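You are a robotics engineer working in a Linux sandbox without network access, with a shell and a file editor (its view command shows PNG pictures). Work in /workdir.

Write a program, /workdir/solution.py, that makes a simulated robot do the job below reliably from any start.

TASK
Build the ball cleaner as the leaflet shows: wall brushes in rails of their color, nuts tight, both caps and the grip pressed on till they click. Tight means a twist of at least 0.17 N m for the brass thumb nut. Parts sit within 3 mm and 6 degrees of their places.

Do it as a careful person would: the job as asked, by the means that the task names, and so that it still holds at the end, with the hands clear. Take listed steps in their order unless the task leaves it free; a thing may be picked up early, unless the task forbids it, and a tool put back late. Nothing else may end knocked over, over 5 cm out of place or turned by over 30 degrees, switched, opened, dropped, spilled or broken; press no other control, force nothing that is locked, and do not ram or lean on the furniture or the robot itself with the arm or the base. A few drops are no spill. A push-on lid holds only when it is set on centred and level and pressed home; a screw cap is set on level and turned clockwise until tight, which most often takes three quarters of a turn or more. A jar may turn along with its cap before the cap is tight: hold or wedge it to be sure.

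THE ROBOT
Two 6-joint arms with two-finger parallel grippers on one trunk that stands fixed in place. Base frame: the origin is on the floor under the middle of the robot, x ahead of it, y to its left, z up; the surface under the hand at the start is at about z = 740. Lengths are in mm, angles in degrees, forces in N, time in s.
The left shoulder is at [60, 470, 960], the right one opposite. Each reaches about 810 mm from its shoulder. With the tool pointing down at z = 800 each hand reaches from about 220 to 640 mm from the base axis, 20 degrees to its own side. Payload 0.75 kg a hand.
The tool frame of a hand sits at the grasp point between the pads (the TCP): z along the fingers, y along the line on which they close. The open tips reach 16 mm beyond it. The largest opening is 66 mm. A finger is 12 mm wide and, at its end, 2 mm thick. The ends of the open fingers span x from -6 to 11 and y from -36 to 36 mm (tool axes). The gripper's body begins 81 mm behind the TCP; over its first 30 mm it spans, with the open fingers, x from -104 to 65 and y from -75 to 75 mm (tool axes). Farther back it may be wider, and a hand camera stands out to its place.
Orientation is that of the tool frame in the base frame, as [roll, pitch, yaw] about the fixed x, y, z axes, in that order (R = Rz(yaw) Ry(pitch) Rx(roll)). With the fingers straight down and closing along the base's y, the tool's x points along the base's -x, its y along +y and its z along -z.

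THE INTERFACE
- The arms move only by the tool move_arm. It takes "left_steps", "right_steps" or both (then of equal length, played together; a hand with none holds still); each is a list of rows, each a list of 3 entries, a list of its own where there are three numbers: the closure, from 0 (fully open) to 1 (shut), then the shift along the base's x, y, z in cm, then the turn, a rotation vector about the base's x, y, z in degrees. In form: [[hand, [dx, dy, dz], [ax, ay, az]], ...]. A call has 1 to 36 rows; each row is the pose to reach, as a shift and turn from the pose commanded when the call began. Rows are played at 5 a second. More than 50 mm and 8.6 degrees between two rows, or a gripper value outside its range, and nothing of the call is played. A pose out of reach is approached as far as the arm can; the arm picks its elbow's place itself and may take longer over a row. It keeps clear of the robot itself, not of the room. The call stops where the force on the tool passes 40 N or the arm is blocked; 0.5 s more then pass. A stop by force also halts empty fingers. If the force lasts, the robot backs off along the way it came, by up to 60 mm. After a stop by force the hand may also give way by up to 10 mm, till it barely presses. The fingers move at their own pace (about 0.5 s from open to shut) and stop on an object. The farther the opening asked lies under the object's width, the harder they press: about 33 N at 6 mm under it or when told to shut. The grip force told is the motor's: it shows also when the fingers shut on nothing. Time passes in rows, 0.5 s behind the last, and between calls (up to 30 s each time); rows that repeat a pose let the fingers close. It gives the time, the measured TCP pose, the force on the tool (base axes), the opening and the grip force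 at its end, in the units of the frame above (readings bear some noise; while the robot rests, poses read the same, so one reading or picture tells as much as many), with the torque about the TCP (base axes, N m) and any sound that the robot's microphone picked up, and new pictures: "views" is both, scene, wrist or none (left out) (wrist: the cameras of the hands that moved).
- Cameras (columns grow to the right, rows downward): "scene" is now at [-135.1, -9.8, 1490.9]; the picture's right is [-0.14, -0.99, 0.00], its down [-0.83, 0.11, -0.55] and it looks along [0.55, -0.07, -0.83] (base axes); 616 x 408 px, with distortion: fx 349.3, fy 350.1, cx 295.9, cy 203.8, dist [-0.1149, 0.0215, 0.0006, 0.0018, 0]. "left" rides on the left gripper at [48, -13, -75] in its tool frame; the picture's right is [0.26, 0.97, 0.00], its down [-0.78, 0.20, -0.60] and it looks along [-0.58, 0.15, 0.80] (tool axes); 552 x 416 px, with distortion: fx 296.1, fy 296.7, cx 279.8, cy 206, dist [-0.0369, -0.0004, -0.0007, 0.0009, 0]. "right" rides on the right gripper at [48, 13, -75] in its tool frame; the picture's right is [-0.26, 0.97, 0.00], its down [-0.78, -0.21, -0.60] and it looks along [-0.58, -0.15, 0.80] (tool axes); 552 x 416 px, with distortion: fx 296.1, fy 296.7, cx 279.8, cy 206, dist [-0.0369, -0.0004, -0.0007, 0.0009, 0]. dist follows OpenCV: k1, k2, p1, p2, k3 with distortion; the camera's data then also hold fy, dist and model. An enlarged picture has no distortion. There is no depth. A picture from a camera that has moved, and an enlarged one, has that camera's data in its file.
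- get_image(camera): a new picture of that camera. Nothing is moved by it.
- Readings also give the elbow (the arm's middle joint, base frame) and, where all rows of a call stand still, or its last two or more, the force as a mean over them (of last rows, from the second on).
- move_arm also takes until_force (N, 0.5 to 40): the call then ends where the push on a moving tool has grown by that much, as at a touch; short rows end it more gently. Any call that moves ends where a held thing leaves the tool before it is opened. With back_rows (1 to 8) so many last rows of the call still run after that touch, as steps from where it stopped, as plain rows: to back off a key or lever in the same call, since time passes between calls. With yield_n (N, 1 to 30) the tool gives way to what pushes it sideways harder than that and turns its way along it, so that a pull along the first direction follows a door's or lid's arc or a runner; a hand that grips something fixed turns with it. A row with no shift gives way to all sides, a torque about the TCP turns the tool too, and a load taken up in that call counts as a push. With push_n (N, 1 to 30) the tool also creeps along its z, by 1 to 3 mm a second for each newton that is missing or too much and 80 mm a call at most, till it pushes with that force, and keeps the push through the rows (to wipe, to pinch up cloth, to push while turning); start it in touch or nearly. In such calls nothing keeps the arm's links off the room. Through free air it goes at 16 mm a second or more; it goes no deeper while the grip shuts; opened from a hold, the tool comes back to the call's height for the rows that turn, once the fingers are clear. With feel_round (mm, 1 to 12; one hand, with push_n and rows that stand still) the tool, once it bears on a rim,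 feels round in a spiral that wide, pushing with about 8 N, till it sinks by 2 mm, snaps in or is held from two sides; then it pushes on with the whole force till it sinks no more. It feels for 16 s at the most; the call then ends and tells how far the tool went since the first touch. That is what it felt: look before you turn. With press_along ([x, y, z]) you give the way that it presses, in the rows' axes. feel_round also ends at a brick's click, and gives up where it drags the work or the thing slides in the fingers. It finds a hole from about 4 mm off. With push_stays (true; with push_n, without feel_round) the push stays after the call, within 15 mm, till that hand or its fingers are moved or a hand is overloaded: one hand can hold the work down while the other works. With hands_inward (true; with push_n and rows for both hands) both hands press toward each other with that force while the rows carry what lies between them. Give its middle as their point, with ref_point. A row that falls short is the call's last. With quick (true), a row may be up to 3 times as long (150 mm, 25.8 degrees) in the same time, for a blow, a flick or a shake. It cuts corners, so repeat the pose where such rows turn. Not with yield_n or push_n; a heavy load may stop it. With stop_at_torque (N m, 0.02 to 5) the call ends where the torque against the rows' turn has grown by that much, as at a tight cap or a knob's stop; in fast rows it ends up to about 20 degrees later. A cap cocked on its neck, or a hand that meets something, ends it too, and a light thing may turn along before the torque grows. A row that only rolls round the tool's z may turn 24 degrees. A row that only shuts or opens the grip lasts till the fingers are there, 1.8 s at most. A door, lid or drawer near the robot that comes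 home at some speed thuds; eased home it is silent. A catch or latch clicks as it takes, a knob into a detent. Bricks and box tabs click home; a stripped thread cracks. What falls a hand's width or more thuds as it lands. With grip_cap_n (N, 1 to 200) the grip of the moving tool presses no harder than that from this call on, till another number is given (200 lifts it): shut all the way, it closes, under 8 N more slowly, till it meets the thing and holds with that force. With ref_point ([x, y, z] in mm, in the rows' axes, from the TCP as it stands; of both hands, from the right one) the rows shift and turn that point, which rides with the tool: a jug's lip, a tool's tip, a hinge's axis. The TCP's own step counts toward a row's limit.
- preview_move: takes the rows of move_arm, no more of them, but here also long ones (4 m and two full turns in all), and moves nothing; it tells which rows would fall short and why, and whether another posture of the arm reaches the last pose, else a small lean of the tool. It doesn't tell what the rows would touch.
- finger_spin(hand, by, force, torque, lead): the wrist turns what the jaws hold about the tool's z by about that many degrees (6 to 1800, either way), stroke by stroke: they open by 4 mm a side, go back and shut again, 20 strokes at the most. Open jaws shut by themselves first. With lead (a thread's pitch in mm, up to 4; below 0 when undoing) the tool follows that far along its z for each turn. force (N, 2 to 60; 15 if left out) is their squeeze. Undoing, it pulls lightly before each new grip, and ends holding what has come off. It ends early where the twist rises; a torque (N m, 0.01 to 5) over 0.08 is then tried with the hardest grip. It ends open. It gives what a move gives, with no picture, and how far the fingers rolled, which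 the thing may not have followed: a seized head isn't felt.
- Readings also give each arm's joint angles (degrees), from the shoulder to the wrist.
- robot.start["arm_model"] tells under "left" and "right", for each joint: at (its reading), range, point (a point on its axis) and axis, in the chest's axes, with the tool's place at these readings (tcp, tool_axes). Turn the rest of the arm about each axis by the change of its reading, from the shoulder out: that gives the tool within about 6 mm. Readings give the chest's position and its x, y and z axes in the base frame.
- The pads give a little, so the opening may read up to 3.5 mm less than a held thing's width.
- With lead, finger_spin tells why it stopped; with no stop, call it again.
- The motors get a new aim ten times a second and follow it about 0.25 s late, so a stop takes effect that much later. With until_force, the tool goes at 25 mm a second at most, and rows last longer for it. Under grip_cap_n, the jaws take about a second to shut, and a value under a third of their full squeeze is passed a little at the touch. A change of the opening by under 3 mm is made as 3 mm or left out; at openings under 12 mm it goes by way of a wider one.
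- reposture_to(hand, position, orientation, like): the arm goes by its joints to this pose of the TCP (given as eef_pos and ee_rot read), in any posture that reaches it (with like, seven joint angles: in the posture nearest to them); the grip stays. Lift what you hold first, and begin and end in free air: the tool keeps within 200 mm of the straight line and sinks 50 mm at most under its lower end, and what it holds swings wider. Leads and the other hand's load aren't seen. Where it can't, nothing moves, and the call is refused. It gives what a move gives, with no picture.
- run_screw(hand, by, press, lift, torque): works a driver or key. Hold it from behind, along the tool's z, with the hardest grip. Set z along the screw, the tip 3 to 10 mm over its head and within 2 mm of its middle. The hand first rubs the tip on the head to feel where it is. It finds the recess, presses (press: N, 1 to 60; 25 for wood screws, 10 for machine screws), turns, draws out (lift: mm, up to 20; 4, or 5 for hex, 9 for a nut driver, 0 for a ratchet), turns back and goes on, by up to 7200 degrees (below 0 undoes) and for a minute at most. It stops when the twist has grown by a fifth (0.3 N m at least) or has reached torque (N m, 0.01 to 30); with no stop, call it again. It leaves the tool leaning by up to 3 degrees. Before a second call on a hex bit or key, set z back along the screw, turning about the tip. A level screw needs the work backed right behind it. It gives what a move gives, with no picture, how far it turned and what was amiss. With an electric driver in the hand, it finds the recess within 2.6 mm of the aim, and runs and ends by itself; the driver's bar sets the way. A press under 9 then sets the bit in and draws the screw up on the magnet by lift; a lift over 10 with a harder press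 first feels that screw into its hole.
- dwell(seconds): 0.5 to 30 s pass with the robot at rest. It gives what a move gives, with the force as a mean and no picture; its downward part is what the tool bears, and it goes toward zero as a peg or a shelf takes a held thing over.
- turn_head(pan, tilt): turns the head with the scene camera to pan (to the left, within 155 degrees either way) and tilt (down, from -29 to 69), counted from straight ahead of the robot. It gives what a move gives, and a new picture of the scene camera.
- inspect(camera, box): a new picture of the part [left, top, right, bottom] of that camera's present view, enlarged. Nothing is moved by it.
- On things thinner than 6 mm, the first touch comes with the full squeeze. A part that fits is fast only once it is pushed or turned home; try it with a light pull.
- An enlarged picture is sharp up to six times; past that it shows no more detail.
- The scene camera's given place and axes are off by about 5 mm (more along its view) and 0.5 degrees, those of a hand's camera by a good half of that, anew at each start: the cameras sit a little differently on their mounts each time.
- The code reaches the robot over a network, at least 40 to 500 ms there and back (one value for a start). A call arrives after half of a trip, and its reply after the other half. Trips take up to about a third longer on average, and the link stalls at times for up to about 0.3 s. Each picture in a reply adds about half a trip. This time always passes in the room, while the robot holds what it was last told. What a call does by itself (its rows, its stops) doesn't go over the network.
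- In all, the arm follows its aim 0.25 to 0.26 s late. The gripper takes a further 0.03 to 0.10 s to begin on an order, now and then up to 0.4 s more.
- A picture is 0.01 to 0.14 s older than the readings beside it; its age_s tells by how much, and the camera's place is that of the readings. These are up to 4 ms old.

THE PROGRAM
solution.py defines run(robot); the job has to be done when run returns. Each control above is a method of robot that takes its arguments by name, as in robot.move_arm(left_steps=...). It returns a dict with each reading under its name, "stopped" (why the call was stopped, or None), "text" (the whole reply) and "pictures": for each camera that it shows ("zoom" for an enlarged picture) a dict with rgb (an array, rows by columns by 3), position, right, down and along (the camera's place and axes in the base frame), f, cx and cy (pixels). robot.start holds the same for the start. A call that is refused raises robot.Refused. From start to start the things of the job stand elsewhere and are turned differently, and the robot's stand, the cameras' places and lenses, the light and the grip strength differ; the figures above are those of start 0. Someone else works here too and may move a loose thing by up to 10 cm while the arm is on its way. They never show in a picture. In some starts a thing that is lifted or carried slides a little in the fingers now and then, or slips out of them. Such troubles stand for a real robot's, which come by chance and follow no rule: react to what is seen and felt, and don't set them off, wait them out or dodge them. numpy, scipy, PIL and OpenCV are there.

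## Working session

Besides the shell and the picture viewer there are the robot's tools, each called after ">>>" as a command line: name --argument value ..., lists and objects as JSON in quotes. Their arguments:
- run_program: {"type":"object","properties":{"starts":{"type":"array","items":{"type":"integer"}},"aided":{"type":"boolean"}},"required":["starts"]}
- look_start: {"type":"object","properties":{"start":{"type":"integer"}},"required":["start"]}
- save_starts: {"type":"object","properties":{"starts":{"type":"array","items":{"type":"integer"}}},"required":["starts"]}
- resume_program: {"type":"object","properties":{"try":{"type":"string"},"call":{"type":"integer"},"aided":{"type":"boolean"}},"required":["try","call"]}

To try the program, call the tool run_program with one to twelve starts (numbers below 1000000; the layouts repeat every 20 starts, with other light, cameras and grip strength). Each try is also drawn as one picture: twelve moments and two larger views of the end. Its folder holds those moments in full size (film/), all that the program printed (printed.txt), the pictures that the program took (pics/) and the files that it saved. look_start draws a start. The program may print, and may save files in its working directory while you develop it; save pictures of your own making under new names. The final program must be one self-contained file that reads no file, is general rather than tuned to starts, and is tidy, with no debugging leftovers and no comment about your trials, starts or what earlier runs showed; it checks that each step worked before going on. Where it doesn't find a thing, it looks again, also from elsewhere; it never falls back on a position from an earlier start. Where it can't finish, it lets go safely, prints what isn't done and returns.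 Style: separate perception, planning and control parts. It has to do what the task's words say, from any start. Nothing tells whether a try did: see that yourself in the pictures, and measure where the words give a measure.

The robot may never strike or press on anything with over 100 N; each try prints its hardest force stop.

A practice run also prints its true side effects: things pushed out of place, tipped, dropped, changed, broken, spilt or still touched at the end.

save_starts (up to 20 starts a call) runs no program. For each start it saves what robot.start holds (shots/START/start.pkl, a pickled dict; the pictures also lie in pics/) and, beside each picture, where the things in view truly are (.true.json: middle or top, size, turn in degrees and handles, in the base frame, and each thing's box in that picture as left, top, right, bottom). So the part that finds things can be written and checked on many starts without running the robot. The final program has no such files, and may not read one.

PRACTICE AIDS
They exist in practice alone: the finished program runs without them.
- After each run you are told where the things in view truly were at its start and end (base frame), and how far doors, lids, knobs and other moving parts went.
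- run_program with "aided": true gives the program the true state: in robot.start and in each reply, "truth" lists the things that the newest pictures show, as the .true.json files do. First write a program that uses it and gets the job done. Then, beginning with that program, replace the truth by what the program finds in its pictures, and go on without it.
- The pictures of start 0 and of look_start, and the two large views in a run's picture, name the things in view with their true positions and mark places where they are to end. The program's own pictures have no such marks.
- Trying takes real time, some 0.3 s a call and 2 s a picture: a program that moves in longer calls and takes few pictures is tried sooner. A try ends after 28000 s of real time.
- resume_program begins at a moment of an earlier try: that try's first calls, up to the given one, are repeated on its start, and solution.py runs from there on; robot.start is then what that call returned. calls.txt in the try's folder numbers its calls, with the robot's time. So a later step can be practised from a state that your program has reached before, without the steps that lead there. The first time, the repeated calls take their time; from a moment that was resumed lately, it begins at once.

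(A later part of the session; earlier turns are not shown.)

>>> run_program --starts '[2304,3316,3317,3318,3319,3320,3321,3322,3323,3324,3325,3326]'

```text
start 2304: the program ran to its end; ended at 975 s after 629 calls; force stops 0; side effects: none; picture: runs/038_start2304/film.png
truly, at the start (base frame, mm): ball cleaner tub middle [488.0, -1.0, 791.0], turned -93.0 degrees; round floor brush middle [598.0, 347.0, 761.0], turned -91.0 degrees; red wall brush middle [451.0, 172.0, 779.0], turned -91.0 degrees; red wall brush middle [591.0, 170.0, 779.0], turned -91.0 degrees; blue wall brush middle [521.0, 171.0, 779.0], turned -91.0 degrees; blue wall brush middle [661.0, 169.0, 779.0], turned -91.0 degrees; paddle rotor middle [465.0, 278.0, 793.0], turned -31.0 degrees; seal ring middle [608.0, 347.0, 763.0], turned -91.0 degrees; teal bushing middle [466.0, 392.0, 758.0], turned -91.0 degrees; ball cleaner lid middle [615.0, -342.0, 769.0], turned -90.0 degrees; crank arm middle [465.0, -275.0, 767.0], turned -90.0 degrees; brass thumb nut middle [675.0, -155.0, 757.0], turned -90.0 degrees; brass thumb nut middle [610.0, -155.0, 757.0], turned -90.0 degrees; brass thumb nut middle [545.0, -155.0, 757.0], turned -90.0 degrees; green port cap middle [472.0, -168.0, 755.0], turned -90.0 degrees; black shaft cap middle [530.0, -218.0, 757.0], turned -90.0 degrees
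truly, at the end (base frame, mm): ball cleaner tub middle [303.0, -40.0, 791.0], turned -83.0 degrees; paddle rotor middle [290.0, -43.0, 824.0], turned -83.0 degrees; seal ring middle [311.0, -40.0, 820.0], turned -83.0 degrees; teal bushing middle [301.0, -41.0, 833.0], turned -116.0 degrees; ball cleaner lid middle [310.0, -39.0, 831.0], turned -83.0 degrees; crank arm middle [304.0, -73.0, 864.0], turned -83.0 degrees; brass thumb nut middle [388.0, -29.0, 837.0], turned -153.0 degrees; brass thumb nut middle [281.0, -126.0, 837.0], turned -132.0 degrees; brass thumb nut middle [260.0, 38.0, 837.0], turned -168.0 degrees; green port cap middle [255.0, -46.0, 839.0], turned -67.0 degrees; black shaft cap middle [301.0, -43.0, 868.0], turned -43.0 degrees; red crank grip middle [309.0, -106.0, 877.0], turned -62.0 degrees; cleaner lid board middle [566.0, -282.0, 752.0], turned -90.0 degrees; cleaner brush board middle [561.0, 286.0, 752.0], turned -91.0 degrees
The ball cleaner is built.

start 3316: the program ran to its end; ended at 1088 s after 645 calls; force stops 0; side effects: none; picture: runs/038_start3316/film.png
truly, at the start (base frame, mm): ball cleaner tub middle [501.0, 27.0, 791.0], turned -89.0 degrees; round floor brush middle [600.0, 362.0, 761.0], turned -89.0 degrees; red wall brush middle [456.0, 184.0, 779.0], turned -89.0 degrees; red wall brush middle [596.0, 185.0, 779.0], turned -89.0 degrees; blue wall brush middle [526.0, 184.0, 779.0], turned -89.0 degrees; blue wall brush middle [666.0, 186.0, 779.0], turned -89.0 degrees; paddle rotor middle [468.0, 290.0, 793.0], turned -29.0 degrees; seal ring middle [610.0, 362.0, 763.0], turned -89.0 degrees; teal bushing middle [466.0, 404.0, 758.0], turned -89.0 degrees; ball cleaner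 lid middle [615.0, -342.0, 769.0], turned -90.0 degrees; crank arm middle [465.0, -275.0, 767.0], turned -90.0 degrees; brass thumb nut middle [675.0, -155.0, 757.0], turned -90.0 degrees; brass thumb nut middle [610.0, -155.0, 757.0], turned -90.0 degrees; brass thumb nut middle [545.0, -155.0, 757.0], turned -90.0 degrees; green port cap middle [472.0, -168.0, 755.0], turned -90.0 degrees; black shaft cap middle [530.0, -218.0, 757.0], turned -90.0 degrees
truly, at the end (base frame, mm): ball cleaner tub middle [291.0, -36.0, 791.0], turned -83.0 degrees; paddle rotor middle [278.0, -38.0, 824.0], turned -84.0 degrees; seal ring middle [299.0, -35.0, 820.0], turned -83.0 degrees; teal bushing middle [288.0, -36.0, 833.0], turned 110.0 degrees; ball cleaner lid middle [298.0, -34.0, 831.0], turned -83.0 degrees; crank arm middle [291.0, -67.0, 865.0], turned -85.0 degrees; brass thumb nut middle [376.0, -25.0, 837.0], turned 9.0 degrees; brass thumb nut middle [269.0, -122.0, 837.0], turned -113.0 degrees; brass thumb nut middle [249.0, 42.0, 837.0], turned -95.0 degrees; green port cap middle [243.0, -41.0, 840.0], turned -63.0 degrees; black shaft cap middle [288.0, -37.0, 868.0], turned -44.0 degrees; red crank grip middle [294.0, -100.0, 877.0], turned -49.0 degrees; cleaner lid board middle [568.0, -281.0, 752.0], turned -90.0 degrees; cleaner brush board middle [564.0, 300.0, 752.0], turned -90.0 degrees
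Trouble: the nut slipped out of the fingers.
The ball cleaner is built.

start 3317: the program ran to its end; ended at 1077 s after 636 calls; force stops 0; side effects: none; picture: runs/038_start3317/film.png
truly, at the start (base frame, mm): ball cleaner tub middle [509.0, 8.0, 791.0], turned -85.0 degrees; round floor brush middle [601.0, 361.0, 761.0], turned -90.0 degrees; red wall brush middle [457.0, 183.0, 779.0], turned -90.0 degrees; red wall brush middle [597.0, 184.0, 779.0], turned -90.0 degrees; blue wall brush middle [527.0, 183.0, 779.0], turned -90.0 degrees; blue wall brush middle [667.0, 184.0, 779.0], turned -90.0 degrees; paddle rotor middle [470.0, 290.0, 793.0], turned -30.0 degrees; seal ring middle [612.0, 360.0, 763.0], turned -90.0 degrees; teal bushing middle [468.0, 403.0, 758.0], turned -90.0 degrees; ball cleaner lid middle [615.0, -342.0, 769.0], turned -90.0 degrees; crank arm middle [465.0, -275.0, 767.0], turned -90.0 degrees; brass thumb nut middle [675.0, -155.0, 757.0], turned -90.0 degrees; brass thumb nut middle [610.0, -155.0, 757.0], turned -90.0 degrees; brass thumb nut middle [545.0, -155.0, 757.0], turned -90.0 degrees; green port cap middle [472.0, -168.0, 755.0], turned -90.0 degrees; black shaft cap middle [530.0, -218.0, 757.0], turned -90.0 degrees
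truly, at the end (base frame, mm): ball cleaner tub middle [293.0, -38.0, 791.0], turned -81.0 degrees; paddle rotor middle [281.0, -40.0, 824.0], turned -82.0 degrees; seal ring middle [301.0, -37.0, 820.0], turned -81.0 degrees; teal bushing middle [291.0, -38.0, 833.0], turned 86.0 degrees; ball cleaner lid middle [301.0, -36.0, 831.0], turned -81.0 degrees; crank arm middle [295.0, -69.0, 865.0], turned -82.0 degrees; brass thumb nut middle [378.0, -25.0, 837.0], turned -148.0 degrees; brass thumb nut middle [274.0, -125.0, 837.0], turned -68.0 degrees; brass thumb nut middle [248.0, 39.0, 837.0], turned -74.0 degrees; green port cap middle [245.0, -44.0, 840.0], turned -61.0 degrees; black shaft cap middle [291.0, -40.0, 868.0], turned -39.0 degrees; red crank grip middle [300.0, -102.0, 877.0], turned -61.0 degrees; cleaner lid board middle [569.0, -281.0, 752.0], turned -90.0 degrees; cleaner brush board middle [565.0, 299.0, 752.0], turned -90.0 degrees
The ball cleaner is built.

start 3318: the program ran to its end; ended at 1078 s after 697 calls; force stops 0; side effects: none; picture: runs/038_start3318/film.png
truly, at the start (base frame, mm): ball cleaner tub middle [539.0, -2.0, 791.0], turned -94.0 degrees; round floor brush middle [599.0, 341.0, 761.0], turned -91.0 degrees; red wall brush middle [452.0, 167.0, 779.0], turned -91.0 degrees; red wall brush middle [592.0, 165.0, 779.0], turned -91.0 degrees; blue wall brush middle [522.0, 166.0, 779.0], turned -91.0 degrees; blue wall brush middle [662.0, 163.0, 779.0], turned -91.0 degrees; paddle rotor middle [466.0, 273.0, 793.0], turned -31.0 degrees; seal ring middle [609.0, 341.0, 763.0], turned -91.0 degrees; teal bushing middle [467.0, 386.0, 758.0], turned -91.0 degrees; ball cleaner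 lid middle [615.0, -342.0, 769.0], turned -90.0 degrees; crank arm middle [465.0, -274.0, 767.0], turned -90.0 degrees; brass thumb nut middle [675.0, -155.0, 757.0], turned -90.0 degrees; brass thumb nut middle [610.0, -155.0, 757.0], turned -90.0 degrees; brass thumb nut middle [545.0, -155.0, 757.0], turned -90.0 degrees; green port cap middle [472.0, -168.0, 755.0], turned -90.0 degrees; black shaft cap middle [530.0, -218.0, 757.0], turned -90.0 degrees
truly, at the end (base frame, mm): ball cleaner tub middle [293.0, -39.0, 791.0], turned -86.0 degrees; paddle rotor middle [281.0, -41.0, 824.0], turned -87.0 degrees; seal ring middle [301.0, -39.0, 820.0], turned -86.0 degrees; teal bushing middle [291.0, -40.0, 833.0], turned -107.0 degrees; ball cleaner lid middle [301.0, -39.0, 831.0], turned -86.0 degrees; crank arm middle [292.0, -72.0, 864.0], turned -87.0 degrees; brass thumb nut middle [379.0, -32.0, 837.0], turned -55.0 degrees; brass thumb nut middle [267.0, -124.0, 837.0], turned -139.0 degrees; brass thumb nut middle [255.0, 41.0, 837.0], turned -91.0 degrees; green port cap middle [245.0, -42.0, 839.0], turned -65.0 degrees; black shaft cap middle [290.0, -42.0, 868.0], turned -46.0 degrees; red crank grip middle [294.0, -105.0, 877.0], turned -42.0 degrees; cleaner brush board middle [561.0, 281.0, 752.0], turned -91.0 degrees; cleaner lid board middle [567.0, -280.0, 752.0], turned -90.0 degrees
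The ball cleaner is built.

start 3319: the program ran to its end; ended at 964 s after 624 calls; force stops 0; side effects: none; picture: runs/038_start3319/film.png
truly, at the start (base frame, mm): ball cleaner tub middle [535.0, 7.0, 791.0], turned -81.0 degrees; round floor brush middle [605.0, 362.0, 761.0], turned -90.0 degrees; red wall brush middle [460.0, 185.0, 779.0], turned -90.0 degrees; red wall brush middle [600.0, 185.0, 779.0], turned -90.0 degrees; blue wall brush middle [530.0, 185.0, 779.0], turned -90.0 degrees; blue wall brush middle [670.0, 185.0, 779.0], turned -90.0 degrees; paddle rotor middle [473.0, 291.0, 793.0], turned -30.0 degrees; seal ring middle [615.0, 362.0, 763.0], turned -90.0 degrees; teal bushing middle [472.0, 405.0, 758.0], turned -90.0 degrees; ball cleaner lid middle [615.0, -342.0, 769.0], turned -90.0 degrees; crank arm middle [465.0, -274.0, 767.0], turned -90.0 degrees; brass thumb nut middle [675.0, -155.0, 757.0], turned -90.0 degrees; brass thumb nut middle [610.0, -155.0, 757.0], turned -90.0 degrees; brass thumb nut middle [545.0, -155.0, 757.0], turned -90.0 degrees; green port cap middle [472.0, -168.0, 755.0], turned -90.0 degrees; black shaft cap middle [530.0, -218.0, 757.0], turned -90.0 degrees
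truly, at the end (base frame, mm): ball cleaner tub middle [301.0, -37.0, 791.0], turned -83.0 degrees; paddle rotor middle [289.0, -40.0, 824.0], turned -84.0 degrees; seal ring middle [309.0, -37.0, 820.0], turned -84.0 degrees; teal bushing middle [299.0, -39.0, 833.0], turned -133.0 degrees; ball cleaner lid middle [309.0, -37.0, 831.0], turned -84.0 degrees; crank arm middle [302.0, -71.0, 864.0], turned -84.0 degrees; brass thumb nut middle [386.0, -27.0, 837.0], turned -154.0 degrees; brass thumb nut middle [278.0, -123.0, 837.0], turned -137.0 degrees; brass thumb nut middle [259.0, 41.0, 837.0], turned -92.0 degrees; green port cap middle [253.0, -43.0, 840.0], turned -62.0 degrees; black shaft cap middle [299.0, -41.0, 868.0], turned -44.0 degrees; red crank grip middle [306.0, -104.0, 876.0], turned -42.0 degrees; cleaner brush board middle [567.0, 302.0, 752.0], turned -90.0 degrees; cleaner lid board middle [567.0, -281.0, 752.0], turned -90.0 degrees
The ball cleaner is built.

start 3320: the program ran to its end; ended at 1033 s after 678 calls; force stops 0; side effects: none; picture: runs/038_start3320/film.png
truly, at the start (base frame, mm): ball cleaner tub middle [515.0, 11.0, 791.0], turned -94.0 degrees; round floor brush middle [605.0, 362.0, 761.0], turned -90.0 degrees; red wall brush middle [460.0, 185.0, 779.0], turned -90.0 degrees; red wall brush middle [600.0, 185.0, 779.0], turned -90.0 degrees; blue wall brush middle [530.0, 185.0, 779.0], turned -90.0 degrees; blue wall brush middle [670.0, 185.0, 779.0], turned -90.0 degrees; paddle rotor middle [473.0, 291.0, 793.0], turned -30.0 degrees; seal ring middle [615.0, 362.0, 763.0], turned -90.0 degrees; teal bushing middle [472.0, 405.0, 758.0], turned -90.0 degrees; ball cleaner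 lid middle [615.0, -342.0, 769.0], turned -90.0 degrees; crank arm middle [465.0, -275.0, 767.0], turned -90.0 degrees; brass thumb nut middle [675.0, -155.0, 757.0], turned -90.0 degrees; brass thumb nut middle [610.0, -155.0, 757.0], turned -90.0 degrees; brass thumb nut middle [545.0, -155.0, 757.0], turned -90.0 degrees; green port cap middle [472.0, -168.0, 755.0], turned -90.0 degrees; black shaft cap middle [530.0, -218.0, 757.0], turned -90.0 degrees
truly, at the end (base frame, mm): ball cleaner tub middle [295.0, -40.0, 791.0], turned -86.0 degrees; paddle rotor middle [282.0, -41.0, 824.0], turned -86.0 degrees; seal ring middle [303.0, -39.0, 820.0], turned -86.0 degrees; teal bushing middle [292.0, -40.0, 833.0], turned -72.0 degrees; ball cleaner lid middle [302.0, -39.0, 831.0], turned -87.0 degrees; crank arm middle [294.0, -71.0, 865.0], turned -86.0 degrees; brass thumb nut middle [380.0, -34.0, 837.0], turned -168.0 degrees; brass thumb nut middle [267.0, -124.0, 837.0], turned -155.0 degrees; brass thumb nut middle [257.0, 41.0, 837.0], turned -100.0 degrees; green port cap middle [246.0, -42.0, 839.0], turned -67.0 degrees; black shaft cap middle [292.0, -41.0, 868.0], turned -45.0 degrees; red crank grip middle [297.0, -105.0, 877.0], turned -21.0 degrees; cleaner brush board middle [568.0, 301.0, 752.0], turned -90.0 degrees; cleaner lid board middle [567.0, -282.0, 752.0], turned -90.0 degrees
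Trouble: the rotor slipped out of the fingers.
The ball cleaner is built.

start 3321: the program ran to its end; ended at 1055 s after 667 calls; force stops 0; side effects: none; picture: runs/038_start3321/film.png
truly, at the start (base frame, mm): ball cleaner tub middle [493.0, 20.0, 791.0], turned -96.0 degrees; round floor brush middle [605.0, 362.0, 761.0], turned -90.0 degrees; red wall brush middle [460.0, 185.0, 779.0], turned -90.0 degrees; red wall brush middle [600.0, 185.0, 779.0], turned -90.0 degrees; blue wall brush middle [530.0, 185.0, 779.0], turned -90.0 degrees; blue wall brush middle [670.0, 185.0, 779.0], turned -90.0 degrees; paddle rotor middle [473.0, 291.0, 793.0], turned -30.0 degrees; seal ring middle [615.0, 362.0, 763.0], turned -90.0 degrees; teal bushing middle [472.0, 405.0, 758.0], turned -90.0 degrees; ball cleaner lid middle [615.0, -342.0, 769.0], turned -90.0 degrees; crank arm middle [465.0, -275.0, 767.0], turned -90.0 degrees; brass thumb nut middle [675.0, -155.0, 757.0], turned -90.0 degrees; brass thumb nut middle [610.0, -155.0, 757.0], turned -90.0 degrees; brass thumb nut middle [545.0, -155.0, 757.0], turned -90.0 degrees; green port cap middle [472.0, -168.0, 755.0], turned -90.0 degrees; black shaft cap middle [530.0, -218.0, 757.0], turned -90.0 degrees
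truly, at the end (base frame, mm): ball cleaner tub middle [299.0, -37.0, 791.0], turned -84.0 degrees; paddle rotor middle [286.0, -39.0, 824.0], turned -85.0 degrees; seal ring middle [307.0, -36.0, 820.0], turned -84.0 degrees; teal bushing middle [296.0, -37.0, 833.0], turned 104.0 degrees; ball cleaner lid middle [307.0, -36.0, 831.0], turned -85.0 degrees; crank arm middle [299.0, -69.0, 865.0], turned -85.0 degrees; brass thumb nut middle [384.0, -29.0, 837.0], turned -52.0 degrees; brass thumb nut middle [275.0, -123.0, 837.0], turned -135.0 degrees; brass thumb nut middle [258.0, 42.0, 837.0], turned -13.0 degrees; green port cap middle [251.0, -41.0, 839.0], turned -64.0 degrees; black shaft cap middle [296.0, -39.0, 868.0], turned -43.0 degrees; red crank grip middle [302.0, -102.0, 877.0], turned -46.0 degrees; cleaner brush board middle [569.0, 299.0, 752.0], turned -90.0 degrees; cleaner lid board middle [568.0, -280.0, 752.0], turned -90.0 degrees
The ball cleaner is built.

start 3322: the program ran to its end; ended at 1182 s after 652 calls; force stops 0; side effects: none; picture: runs/038_start3322/film.png
truly, at the start (base frame, mm): ball cleaner tub middle [500.0, -2.0, 791.0], turned -90.0 degrees; round floor brush middle [589.0, 373.0, 761.0], turned -89.0 degrees; red wall brush middle [448.0, 192.0, 779.0], turned -89.0 degrees; red wall brush middle [588.0, 196.0, 779.0], turned -89.0 degrees; blue wall brush middle [518.0, 194.0, 779.0], turned -89.0 degrees; blue wall brush middle [658.0, 198.0, 779.0], turned -89.0 degrees; paddle rotor middle [459.0, 299.0, 793.0], turned -29.0 degrees; seal ring middle [599.0, 373.0, 763.0], turned -89.0 degrees; teal bushing middle [455.0, 412.0, 758.0], turned -89.0 degrees; ball cleaner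 lid middle [615.0, -342.0, 769.0], turned -90.0 degrees; crank arm middle [465.0, -275.0, 767.0], turned -90.0 degrees; brass thumb nut middle [675.0, -155.0, 757.0], turned -90.0 degrees; brass thumb nut middle [610.0, -155.0, 757.0], turned -90.0 degrees; brass thumb nut middle [545.0, -155.0, 757.0], turned -90.0 degrees; green port cap middle [472.0, -168.0, 755.0], turned -90.0 degrees; black shaft cap middle [530.0, -218.0, 757.0], turned -90.0 degrees
truly, at the end (base frame, mm): ball cleaner tub middle [303.0, -39.0, 791.0], turned -81.0 degrees; paddle rotor middle [291.0, -41.0, 824.0], turned -81.0 degrees; seal ring middle [311.0, -38.0, 820.0], turned -81.0 degrees; teal bushing middle [301.0, -39.0, 833.0], turned -114.0 degrees; ball cleaner lid middle [311.0, -37.0, 831.0], turned -81.0 degrees; crank arm middle [306.0, -70.0, 865.0], turned -81.0 degrees; brass thumb nut middle [387.0, -25.0, 837.0], turned -149.0 degrees; brass thumb nut middle [284.0, -125.0, 837.0], turned -66.0 degrees; brass thumb nut middle [258.0, 38.0, 837.0], turned -111.0 degrees; green port cap middle [255.0, -46.0, 839.0], turned -65.0 degrees; black shaft cap middle [301.0, -41.0, 868.0], turned -42.0 degrees; red crank grip middle [312.0, -103.0, 877.0], turned -59.0 degrees; cleaner brush board middle [554.0, 310.0, 752.0], turned -88.0 degrees; cleaner lid board middle [569.0, -280.0, 752.0], turned -90.0 degrees
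The ball cleaner is built.

start 3323: the program ran to its end; ended at 1127 s after 698 calls; force stops 0; side effects: none; picture: runs/038_start3323/film.png
truly, at the start (base frame, mm): ball cleaner tub middle [478.0, 12.0, 791.0], turned -92.0 degrees; round floor brush middle [602.0, 363.0, 761.0], turned -90.0 degrees; red wall brush middle [458.0, 186.0, 779.0], turned -90.0 degrees; red wall brush middle [598.0, 186.0, 779.0], turned -90.0 degrees; blue wall brush middle [528.0, 186.0, 779.0], turned -90.0 degrees; blue wall brush middle [668.0, 186.0, 779.0], turned -90.0 degrees; paddle rotor middle [471.0, 292.0, 793.0], turned -30.0 degrees; seal ring middle [613.0, 363.0, 763.0], turned -90.0 degrees; teal bushing middle [469.0, 406.0, 758.0], turned -90.0 degrees; ball cleaner lid middle [615.0, -342.0, 769.0], turned -90.0 degrees; crank arm middle [465.0, -275.0, 767.0], turned -90.0 degrees; brass thumb nut middle [675.0, -155.0, 757.0], turned -90.0 degrees; brass thumb nut middle [610.0, -155.0, 757.0], turned -90.0 degrees; brass thumb nut middle [545.0, -155.0, 757.0], turned -90.0 degrees; green port cap middle [472.0, -168.0, 755.0], turned -90.0 degrees; black shaft cap middle [530.0, -218.0, 757.0], turned -90.0 degrees
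truly, at the end (base frame, mm): ball cleaner tub middle [289.0, -34.0, 791.0], turned -83.0 degrees; paddle rotor middle [276.0, -36.0, 824.0], turned -83.0 degrees; seal ring middle [297.0, -33.0, 820.0], turned -83.0 degrees; teal bushing middle [287.0, -34.0, 833.0], turned -98.0 degrees; ball cleaner lid middle [297.0, -32.0, 831.0], turned -83.0 degrees; crank arm middle [291.0, -65.0, 865.0], turned -83.0 degrees; brass thumb nut middle [374.0, -22.0, 837.0], turned -155.0 degrees; brass thumb nut middle [267.0, -120.0, 837.0], turned -130.0 degrees; brass thumb nut middle [246.0, 44.0, 837.0], turned 172.0 degrees; green port cap middle [241.0, -39.0, 839.0], turned -63.0 degrees; black shaft cap middle [287.0, -35.0, 868.0], turned -44.0 degrees; red crank grip middle [295.0, -98.0, 877.0], turned -43.0 degrees; cleaner brush board middle [564.0, 302.0, 752.0], turned -90.0 degrees; cleaner lid board middle [566.0, -282.0, 752.0], turned -90.0 degrees
Trouble: a move was stopped: out of reach.
The ball cleaner is built.

start 3324: the program ran to its end; ended at 1025 s after 666 calls; force stops 0; side effects: none; picture: runs/038_start3324/film.png
truly, at the start (base frame, mm): ball cleaner tub middle [488.0, -1.0, 791.0], turned -93.0 degrees; round floor brush middle [598.0, 347.0, 761.0], turned -91.0 degrees; red wall brush middle [451.0, 172.0, 779.0], turned -91.0 degrees; red wall brush middle [591.0, 170.0, 779.0], turned -91.0 degrees; blue wall brush middle [521.0, 171.0, 779.0], turned -91.0 degrees; blue wall brush middle [661.0, 169.0, 779.0], turned -91.0 degrees; paddle rotor middle [465.0, 278.0, 793.0], turned -31.0 degrees; seal ring middle [608.0, 347.0, 763.0], turned -91.0 degrees; teal bushing middle [466.0, 392.0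, 758.0], turned -91.0 degrees; ball cleaner lid middle [615.0, -342.0, 769.0], turned -90.0 degrees; crank arm middle [465.0, -275.0, 767.0], turned -90.0 degrees; brass thumb nut middle [675.0, -155.0, 757.0], turned -90.0 degrees; brass thumb nut middle [610.0, -155.0, 757.0], turned -90.0 degrees; brass thumb nut middle [545.0, -155.0, 757.0], turned -90.0 degrees; green port cap middle [472.0, -168.0, 755.0], turned -90.0 degrees; black shaft cap middle [530.0, -218.0, 757.0], turned -90.0 degrees
truly, at the end (base frame, mm): ball cleaner tub middle [300.0, -37.0, 791.0], turned -83.0 degrees; paddle rotor middle [288.0, -38.0, 824.0], turned -84.0 degrees; seal ring middle [309.0, -35.0, 820.0], turned -83.0 degrees; teal bushing middle [298.0, -37.0, 833.0], turned -114.0 degrees; ball cleaner lid middle [308.0, -35.0, 831.0], turned -83.0 degrees; crank arm middle [301.0, -67.0, 865.0], turned -85.0 degrees; brass thumb nut middle [385.0, -26.0, 837.0], turned -151.0 degrees; brass thumb nut middle [278.0, -123.0, 837.0], turned -132.0 degrees; brass thumb nut middle [257.0, 41.0, 837.0], turned -157.0 degrees; green port cap middle [252.0, -42.0, 839.0], turned -62.0 degrees; black shaft cap middle [298.0, -38.0, 868.0], turned -42.0 degrees; red crank grip middle [304.0, -100.0, 878.0], turned -45.0 degrees; cleaner lid board middle [566.0, -283.0, 752.0], turned -89.0 degrees; cleaner brush board middle [560.0, 286.0, 752.0], turned -91.0 degrees
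The ball cleaner is built.

start 3325: the program ran to its end; ended at 1117 s after 638 calls; force stops 0; side effects: none; picture: runs/038_start3325/film.png
truly, at the start (base frame, mm): ball cleaner tub middle [509.0, -1.0, 791.0], turned -93.0 degrees; round floor brush middle [605.0, 362.0, 761.0], turned -90.0 degrees; red wall brush middle [460.0, 185.0, 779.0], turned -90.0 degrees; red wall brush middle [600.0, 185.0, 779.0], turned -90.0 degrees; blue wall brush middle [530.0, 185.0, 779.0], turned -90.0 degrees; blue wall brush middle [670.0, 185.0, 779.0], turned -90.0 degrees; paddle rotor middle [473.0, 291.0, 793.0], turned -30.0 degrees; seal ring middle [615.0, 362.0, 763.0], turned -90.0 degrees; teal bushing middle [472.0, 405.0, 758.0], turned -90.0 degrees; ball cleaner lid middle [615.0, -342.0, 769.0], turned -90.0 degrees; crank arm middle [465.0, -275.0, 767.0], turned -90.0 degrees; brass thumb nut middle [675.0, -155.0, 757.0], turned -90.0 degrees; brass thumb nut middle [610.0, -155.0, 757.0], turned -90.0 degrees; brass thumb nut middle [545.0, -155.0, 757.0], turned -90.0 degrees; green port cap middle [472.0, -168.0, 755.0], turned -90.0 degrees; black shaft cap middle [530.0, -218.0, 757.0], turned -90.0 degrees
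truly, at the end (base frame, mm): ball cleaner tub middle [297.0, -36.0, 791.0], turned -84.0 degrees; paddle rotor middle [286.0, -38.0, 824.0], turned -83.0 degrees; seal ring middle [305.0, -35.0, 820.0], turned -84.0 degrees; teal bushing middle [296.0, -37.0, 833.0], turned -116.0 degrees; ball cleaner lid middle [306.0, -35.0, 831.0], turned -84.0 degrees; crank arm middle [300.0, -69.0, 864.0], turned -83.0 degrees; brass thumb nut middle [383.0, -26.0, 837.0], turned -132.0 degrees; brass thumb nut middle [274.0, -121.0, 837.0], turned -34.0 degrees; brass thumb nut middle [256.0, 43.0, 837.0], turned 28.0 degrees; green port cap middle [250.0, -41.0, 840.0], turned -63.0 degrees; black shaft cap middle [296.0, -39.0, 868.0], turned -44.0 degrees; red crank grip middle [304.0, -102.0, 876.0], turned -44.0 degrees; cleaner brush board middle [568.0, 300.0, 752.0], turned -90.0 degrees; cleaner lid board middle [567.0, -281.0, 752.0], turned -90.0 degrees
The ball cleaner is built.

start 3326: the program ran to its end; ended at 933 s after 624 calls; force stops 0; side effects: none; picture: runs/038_start3326/film.png
truly, at the start (base frame, mm): ball cleaner tub middle [519.0, 9.0, 791.0], turned -90.0 degrees; round floor brush middle [605.0, 362.0, 761.0], turned -90.0 degrees; red wall brush middle [460.0, 185.0, 779.0], turned -90.0 degrees; red wall brush middle [600.0, 185.0, 779.0], turned -90.0 degrees; blue wall brush middle [530.0, 185.0, 779.0], turned -90.0 degrees; blue wall brush middle [670.0, 185.0, 779.0], turned -90.0 degrees; paddle rotor middle [473.0, 291.0, 793.0], turned -30.0 degrees; seal ring middle [615.0, 362.0, 763.0], turned -90.0 degrees; teal bushing middle [472.0, 405.0, 758.0], turned -90.0 degrees; ball cleaner lid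 middle [615.0, -342.0, 769.0], turned -90.0 degrees; crank arm middle [465.0, -275.0, 767.0], turned -90.0 degrees; brass thumb nut middle [675.0, -155.0, 757.0], turned -90.0 degrees; brass thumb nut middle [610.0, -155.0, 757.0], turned -90.0 degrees; brass thumb nut middle [545.0, -155.0, 757.0], turned -90.0 degrees; green port cap middle [472.0, -168.0, 755.0], turned -90.0 degrees; black shaft cap middle [530.0, -218.0, 757.0], turned -90.0 degrees
truly, at the end (base frame, mm): ball cleaner tub middle [289.0, -40.0, 791.0], turned -87.0 degrees; paddle rotor middle [277.0, -41.0, 824.0], turned -87.0 degrees; seal ring middle [297.0, -40.0, 820.0], turned -87.0 degrees; teal bushing middle [287.0, -41.0, 833.0], turned 75.0 degrees; ball cleaner lid middle [297.0, -40.0, 831.0], turned -87.0 degrees; crank arm middle [288.0, -73.0, 864.0], turned -88.0 degrees; brass thumb nut middle [374.0, -36.0, 837.0], turned -55.0 degrees; brass thumb nut middle [260.0, -124.0, 837.0], turned -114.0 degrees; brass thumb nut middle [253.0, 42.0, 837.0], turned -111.0 degrees; green port cap middle [242.0, -42.0, 840.0], turned -67.0 degrees; black shaft cap middle [287.0, -43.0, 868.0], turned -48.0 degrees; red crank grip middle [290.0, -106.0, 876.0], turned -46.0 degrees; cleaner brush board middle [568.0, 299.0, 752.0], turned -90.0 degrees; cleaner lid board middle [568.0, -281.0, 752.0], turned -90.0 degrees
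The ball cleaner is built.
```

```bash
cd /workdir && cat dev/inside.py | head -60 && python3 dev/inside.py 038; ls -la /tmp/inside.png; cmp solution.py /tmp/solution_038.py && echo same; wc -l solution.py; ls
```

```text
"""python3 dev/inside.py RUN: the tub from the left hand at the rotor's release, for all starts"""
import glob,json,sys,numpy as np,cv2
sys.path.insert(0,'dev'); from mont import mont
out=[]
for d in sorted(glob.glob(f'runs/{sys.argv[1]}_*')):
    if sys.argv[2:] and d.split("start")[1] not in sys.argv[2:]: continue
    fs=sorted(glob.glob(d+'/pics/*.png'),key=lambda f:int(f.split('/')[-1].split('_')[0])); num=lambda f:int(f.split('/')[-1].split('_')[0])
    def over(f):
        p=np.array(json.load(open(f[:-4]+'.json'))['position']); return np.hypot(p[0]-295,p[1]+35)<150 and p[2]<1040
    def orange(f):
        hsv=cv2.cvtColor(cv2.imread(f),cv2.COLOR_BGR2HSV)[:200]; return ((hsv[...,0]>6)&(hsv[...,0]<18)&(hsv[...,1]>150)&(hsv[...,2]>90)).mean()
    best=None
    for f in fs:
        if 'left' in f or 'right' in f:
            if over(f) and num(f)>100 and orange(f)>0.012: best=f
            elif best and not over(f): break
    z=[f for f in fs if 'zoom' in f and num(f)>num(best)][1]
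    for f in (best,z):
        im=cv2.resize(cv2.imread(f),(552,400)); cv2.putText(im,d.split("start")[1]+' '+str(num(f)),(5,22),0,0.8,(255,0,255),2); out.append(im)
mont(out,6,'/tmp/inside.png',0.6)
-rw-r--r-- 1 agent agent 2855525 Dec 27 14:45 /tmp/inside.png
same
2518 solution.py
__pycache__
build.sh
dev
pics
runs
shots
solution.py
src
start0
tool_layouts.py
```

View /tmp/inside.png

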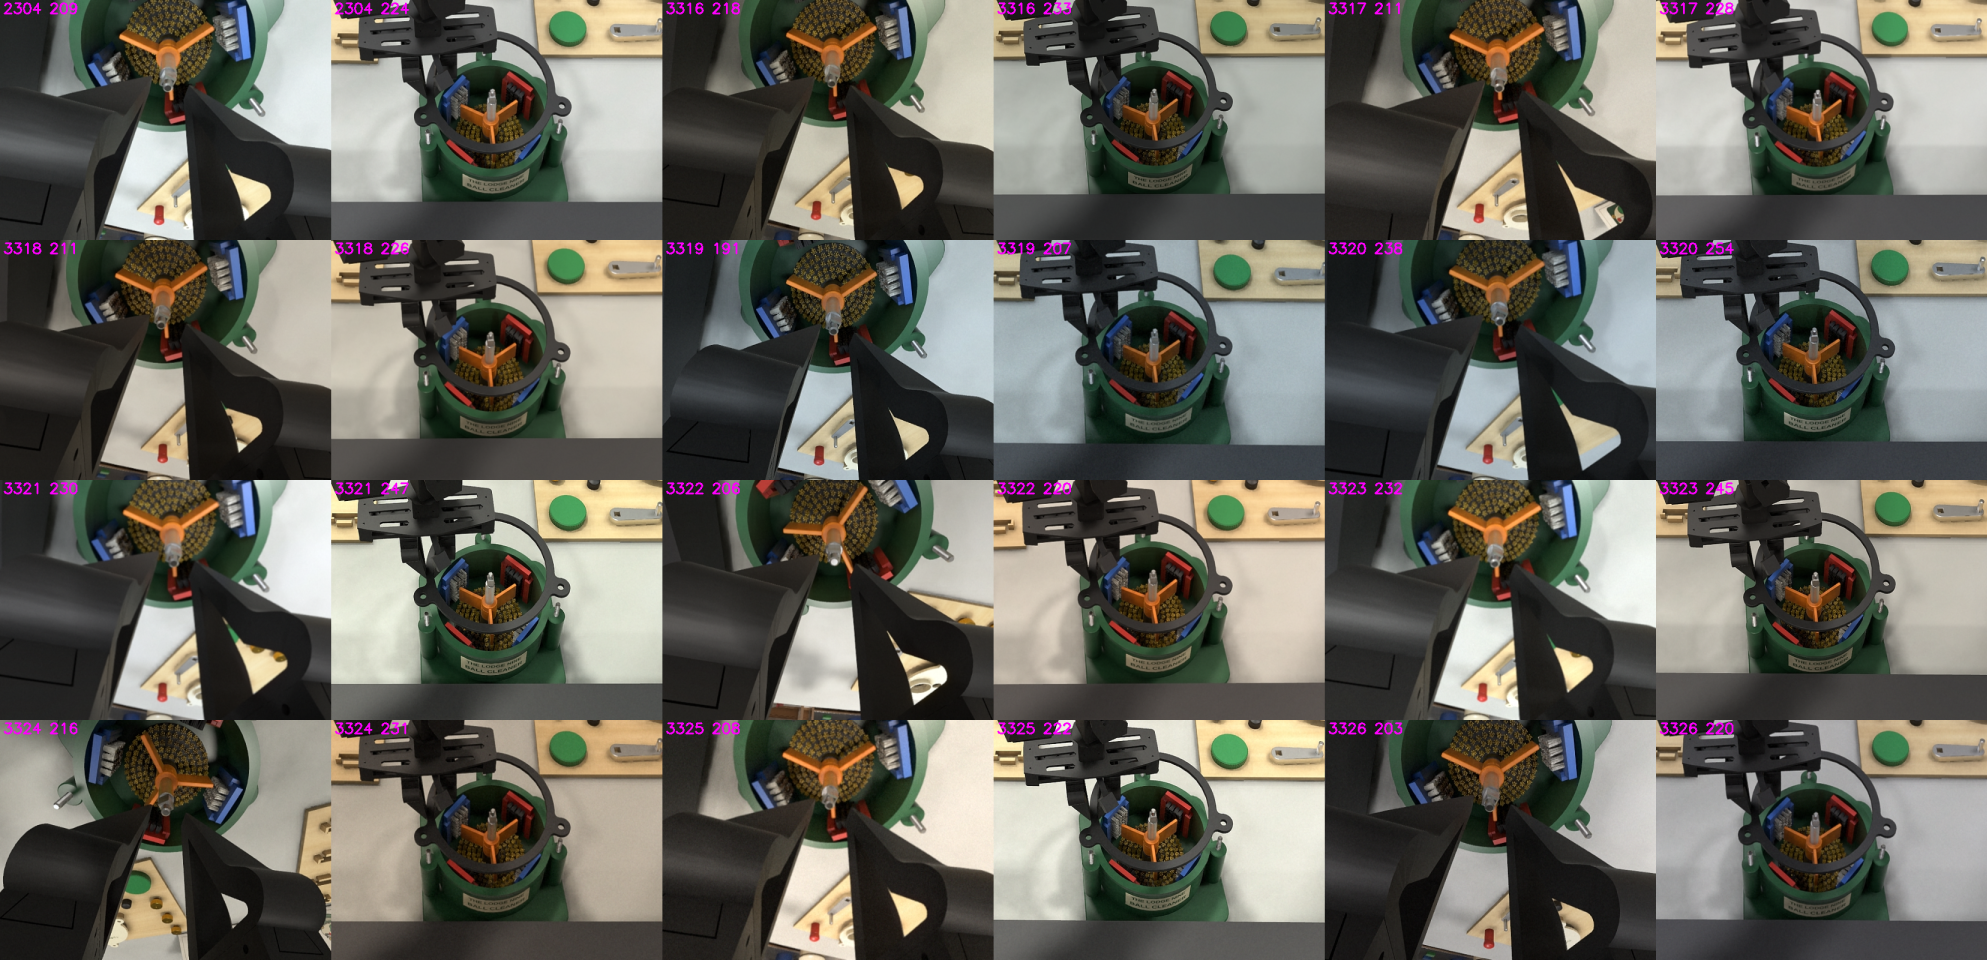

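```bash
cd /workdir && ls -d runs/038_* && for d in runs/038_*; do echo "== $d"; cat $d/printed.txt | tail -12; done; ls runs/038_*3316*; grep -nE "open\(|imread|np\.load|pickle|truth|imwrite" solution.py | head
```

```text
runs/038_start2304
runs/038_start3316
runs/038_start3317
runs/038_start3318
runs/038_start3319
runs/038_start3320
runs/038_start3321
runs/038_start3322
runs/038_start3323
runs/038_start3324
runs/038_start3325
runs/038_start3326
== runs/038_start2304
The ball cleaner is built.
== runs/038_start3316
Trouble: the nut slipped out of the fingers.
The ball cleaner is built.
== runs/038_start3317
The ball cleaner is built.
== runs/038_start3318
The ball cleaner is built.
== runs/038_start3319
The ball cleaner is built.
== runs/038_start3320
Trouble: the rotor slipped out of the fingers.
The ball cleaner is built.
== runs/038_start3321
The ball cleaner is built.
== runs/038_start3322
The ball cleaner is built.
== runs/038_start3323
Trouble: a move was stopped: out of reach.
The ball cleaner is built.
== runs/038_start3324
The ball cleaner is built.
== runs/038_start3325
The ball cleaner is built.
== runs/038_start3326
The ball cleaner is built.
calls.txt
film
film.png
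pics
printed.txt
solution.py
```

View /workdir/runs/038_start3316/film.png

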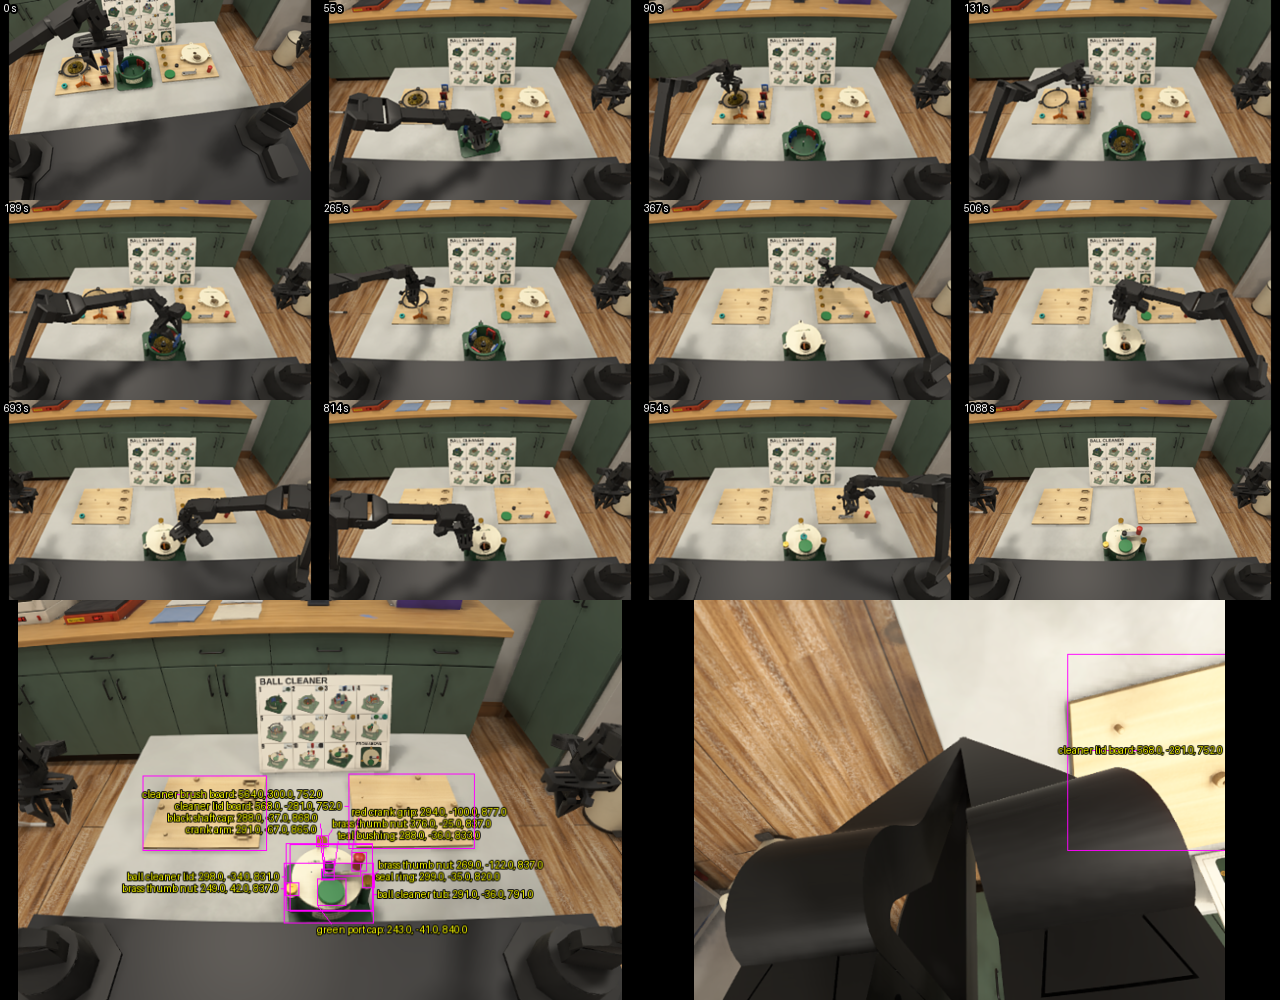

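```bash
cd /workdir && cmp solution.py runs/038_start3326/solution.py && echo "identical to the tried one"; python3 -m py_compile solution.py && echo compiles; sed -n 1,40p solution.py; grep -niE "start [0-9]|trial|earlier run|debug|TODO" solution.py | head
```

```text
identical to the tried one
compiles
"""Builds the ball cleaner from its leaflet with two soft arms and three cameras.

Lengths are in mm, angles in degrees, and poses are 4 x 4 matrices in the base frame.
"""
import itertools
from collections import namedtuple
from functools import cached_property

import cv2
import numpy as np
from scipy.linalg import block_diag, eigvalsh
from scipy.spatial import ConvexHull
from scipy.spatial.transform import Rotation

# =============================================================================
# Geometry: poses and solid shapes
# =============================================================================


def turn(vector):
    """Rotation matrix of a rotation vector."""
    return cv2.Rodrigues(np.radians(np.asarray(vector, float)))[0]


def turn_vector(rotation):
    return Rotation.from_matrix(rotation).as_rotvec(degrees=True)


def pose(position=(0, 0, 0), rotation=None):
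    matrix = np.eye(4)
    matrix[:3, 3] = position
    if rotation is not None:
        matrix[:3, :3] = rotation
    return matrix


def upright(x=0.0, y=0.0, z=0.0, yaw=0.0):
    return pose((x, y, z), turn((0, 0, yaw)))
```

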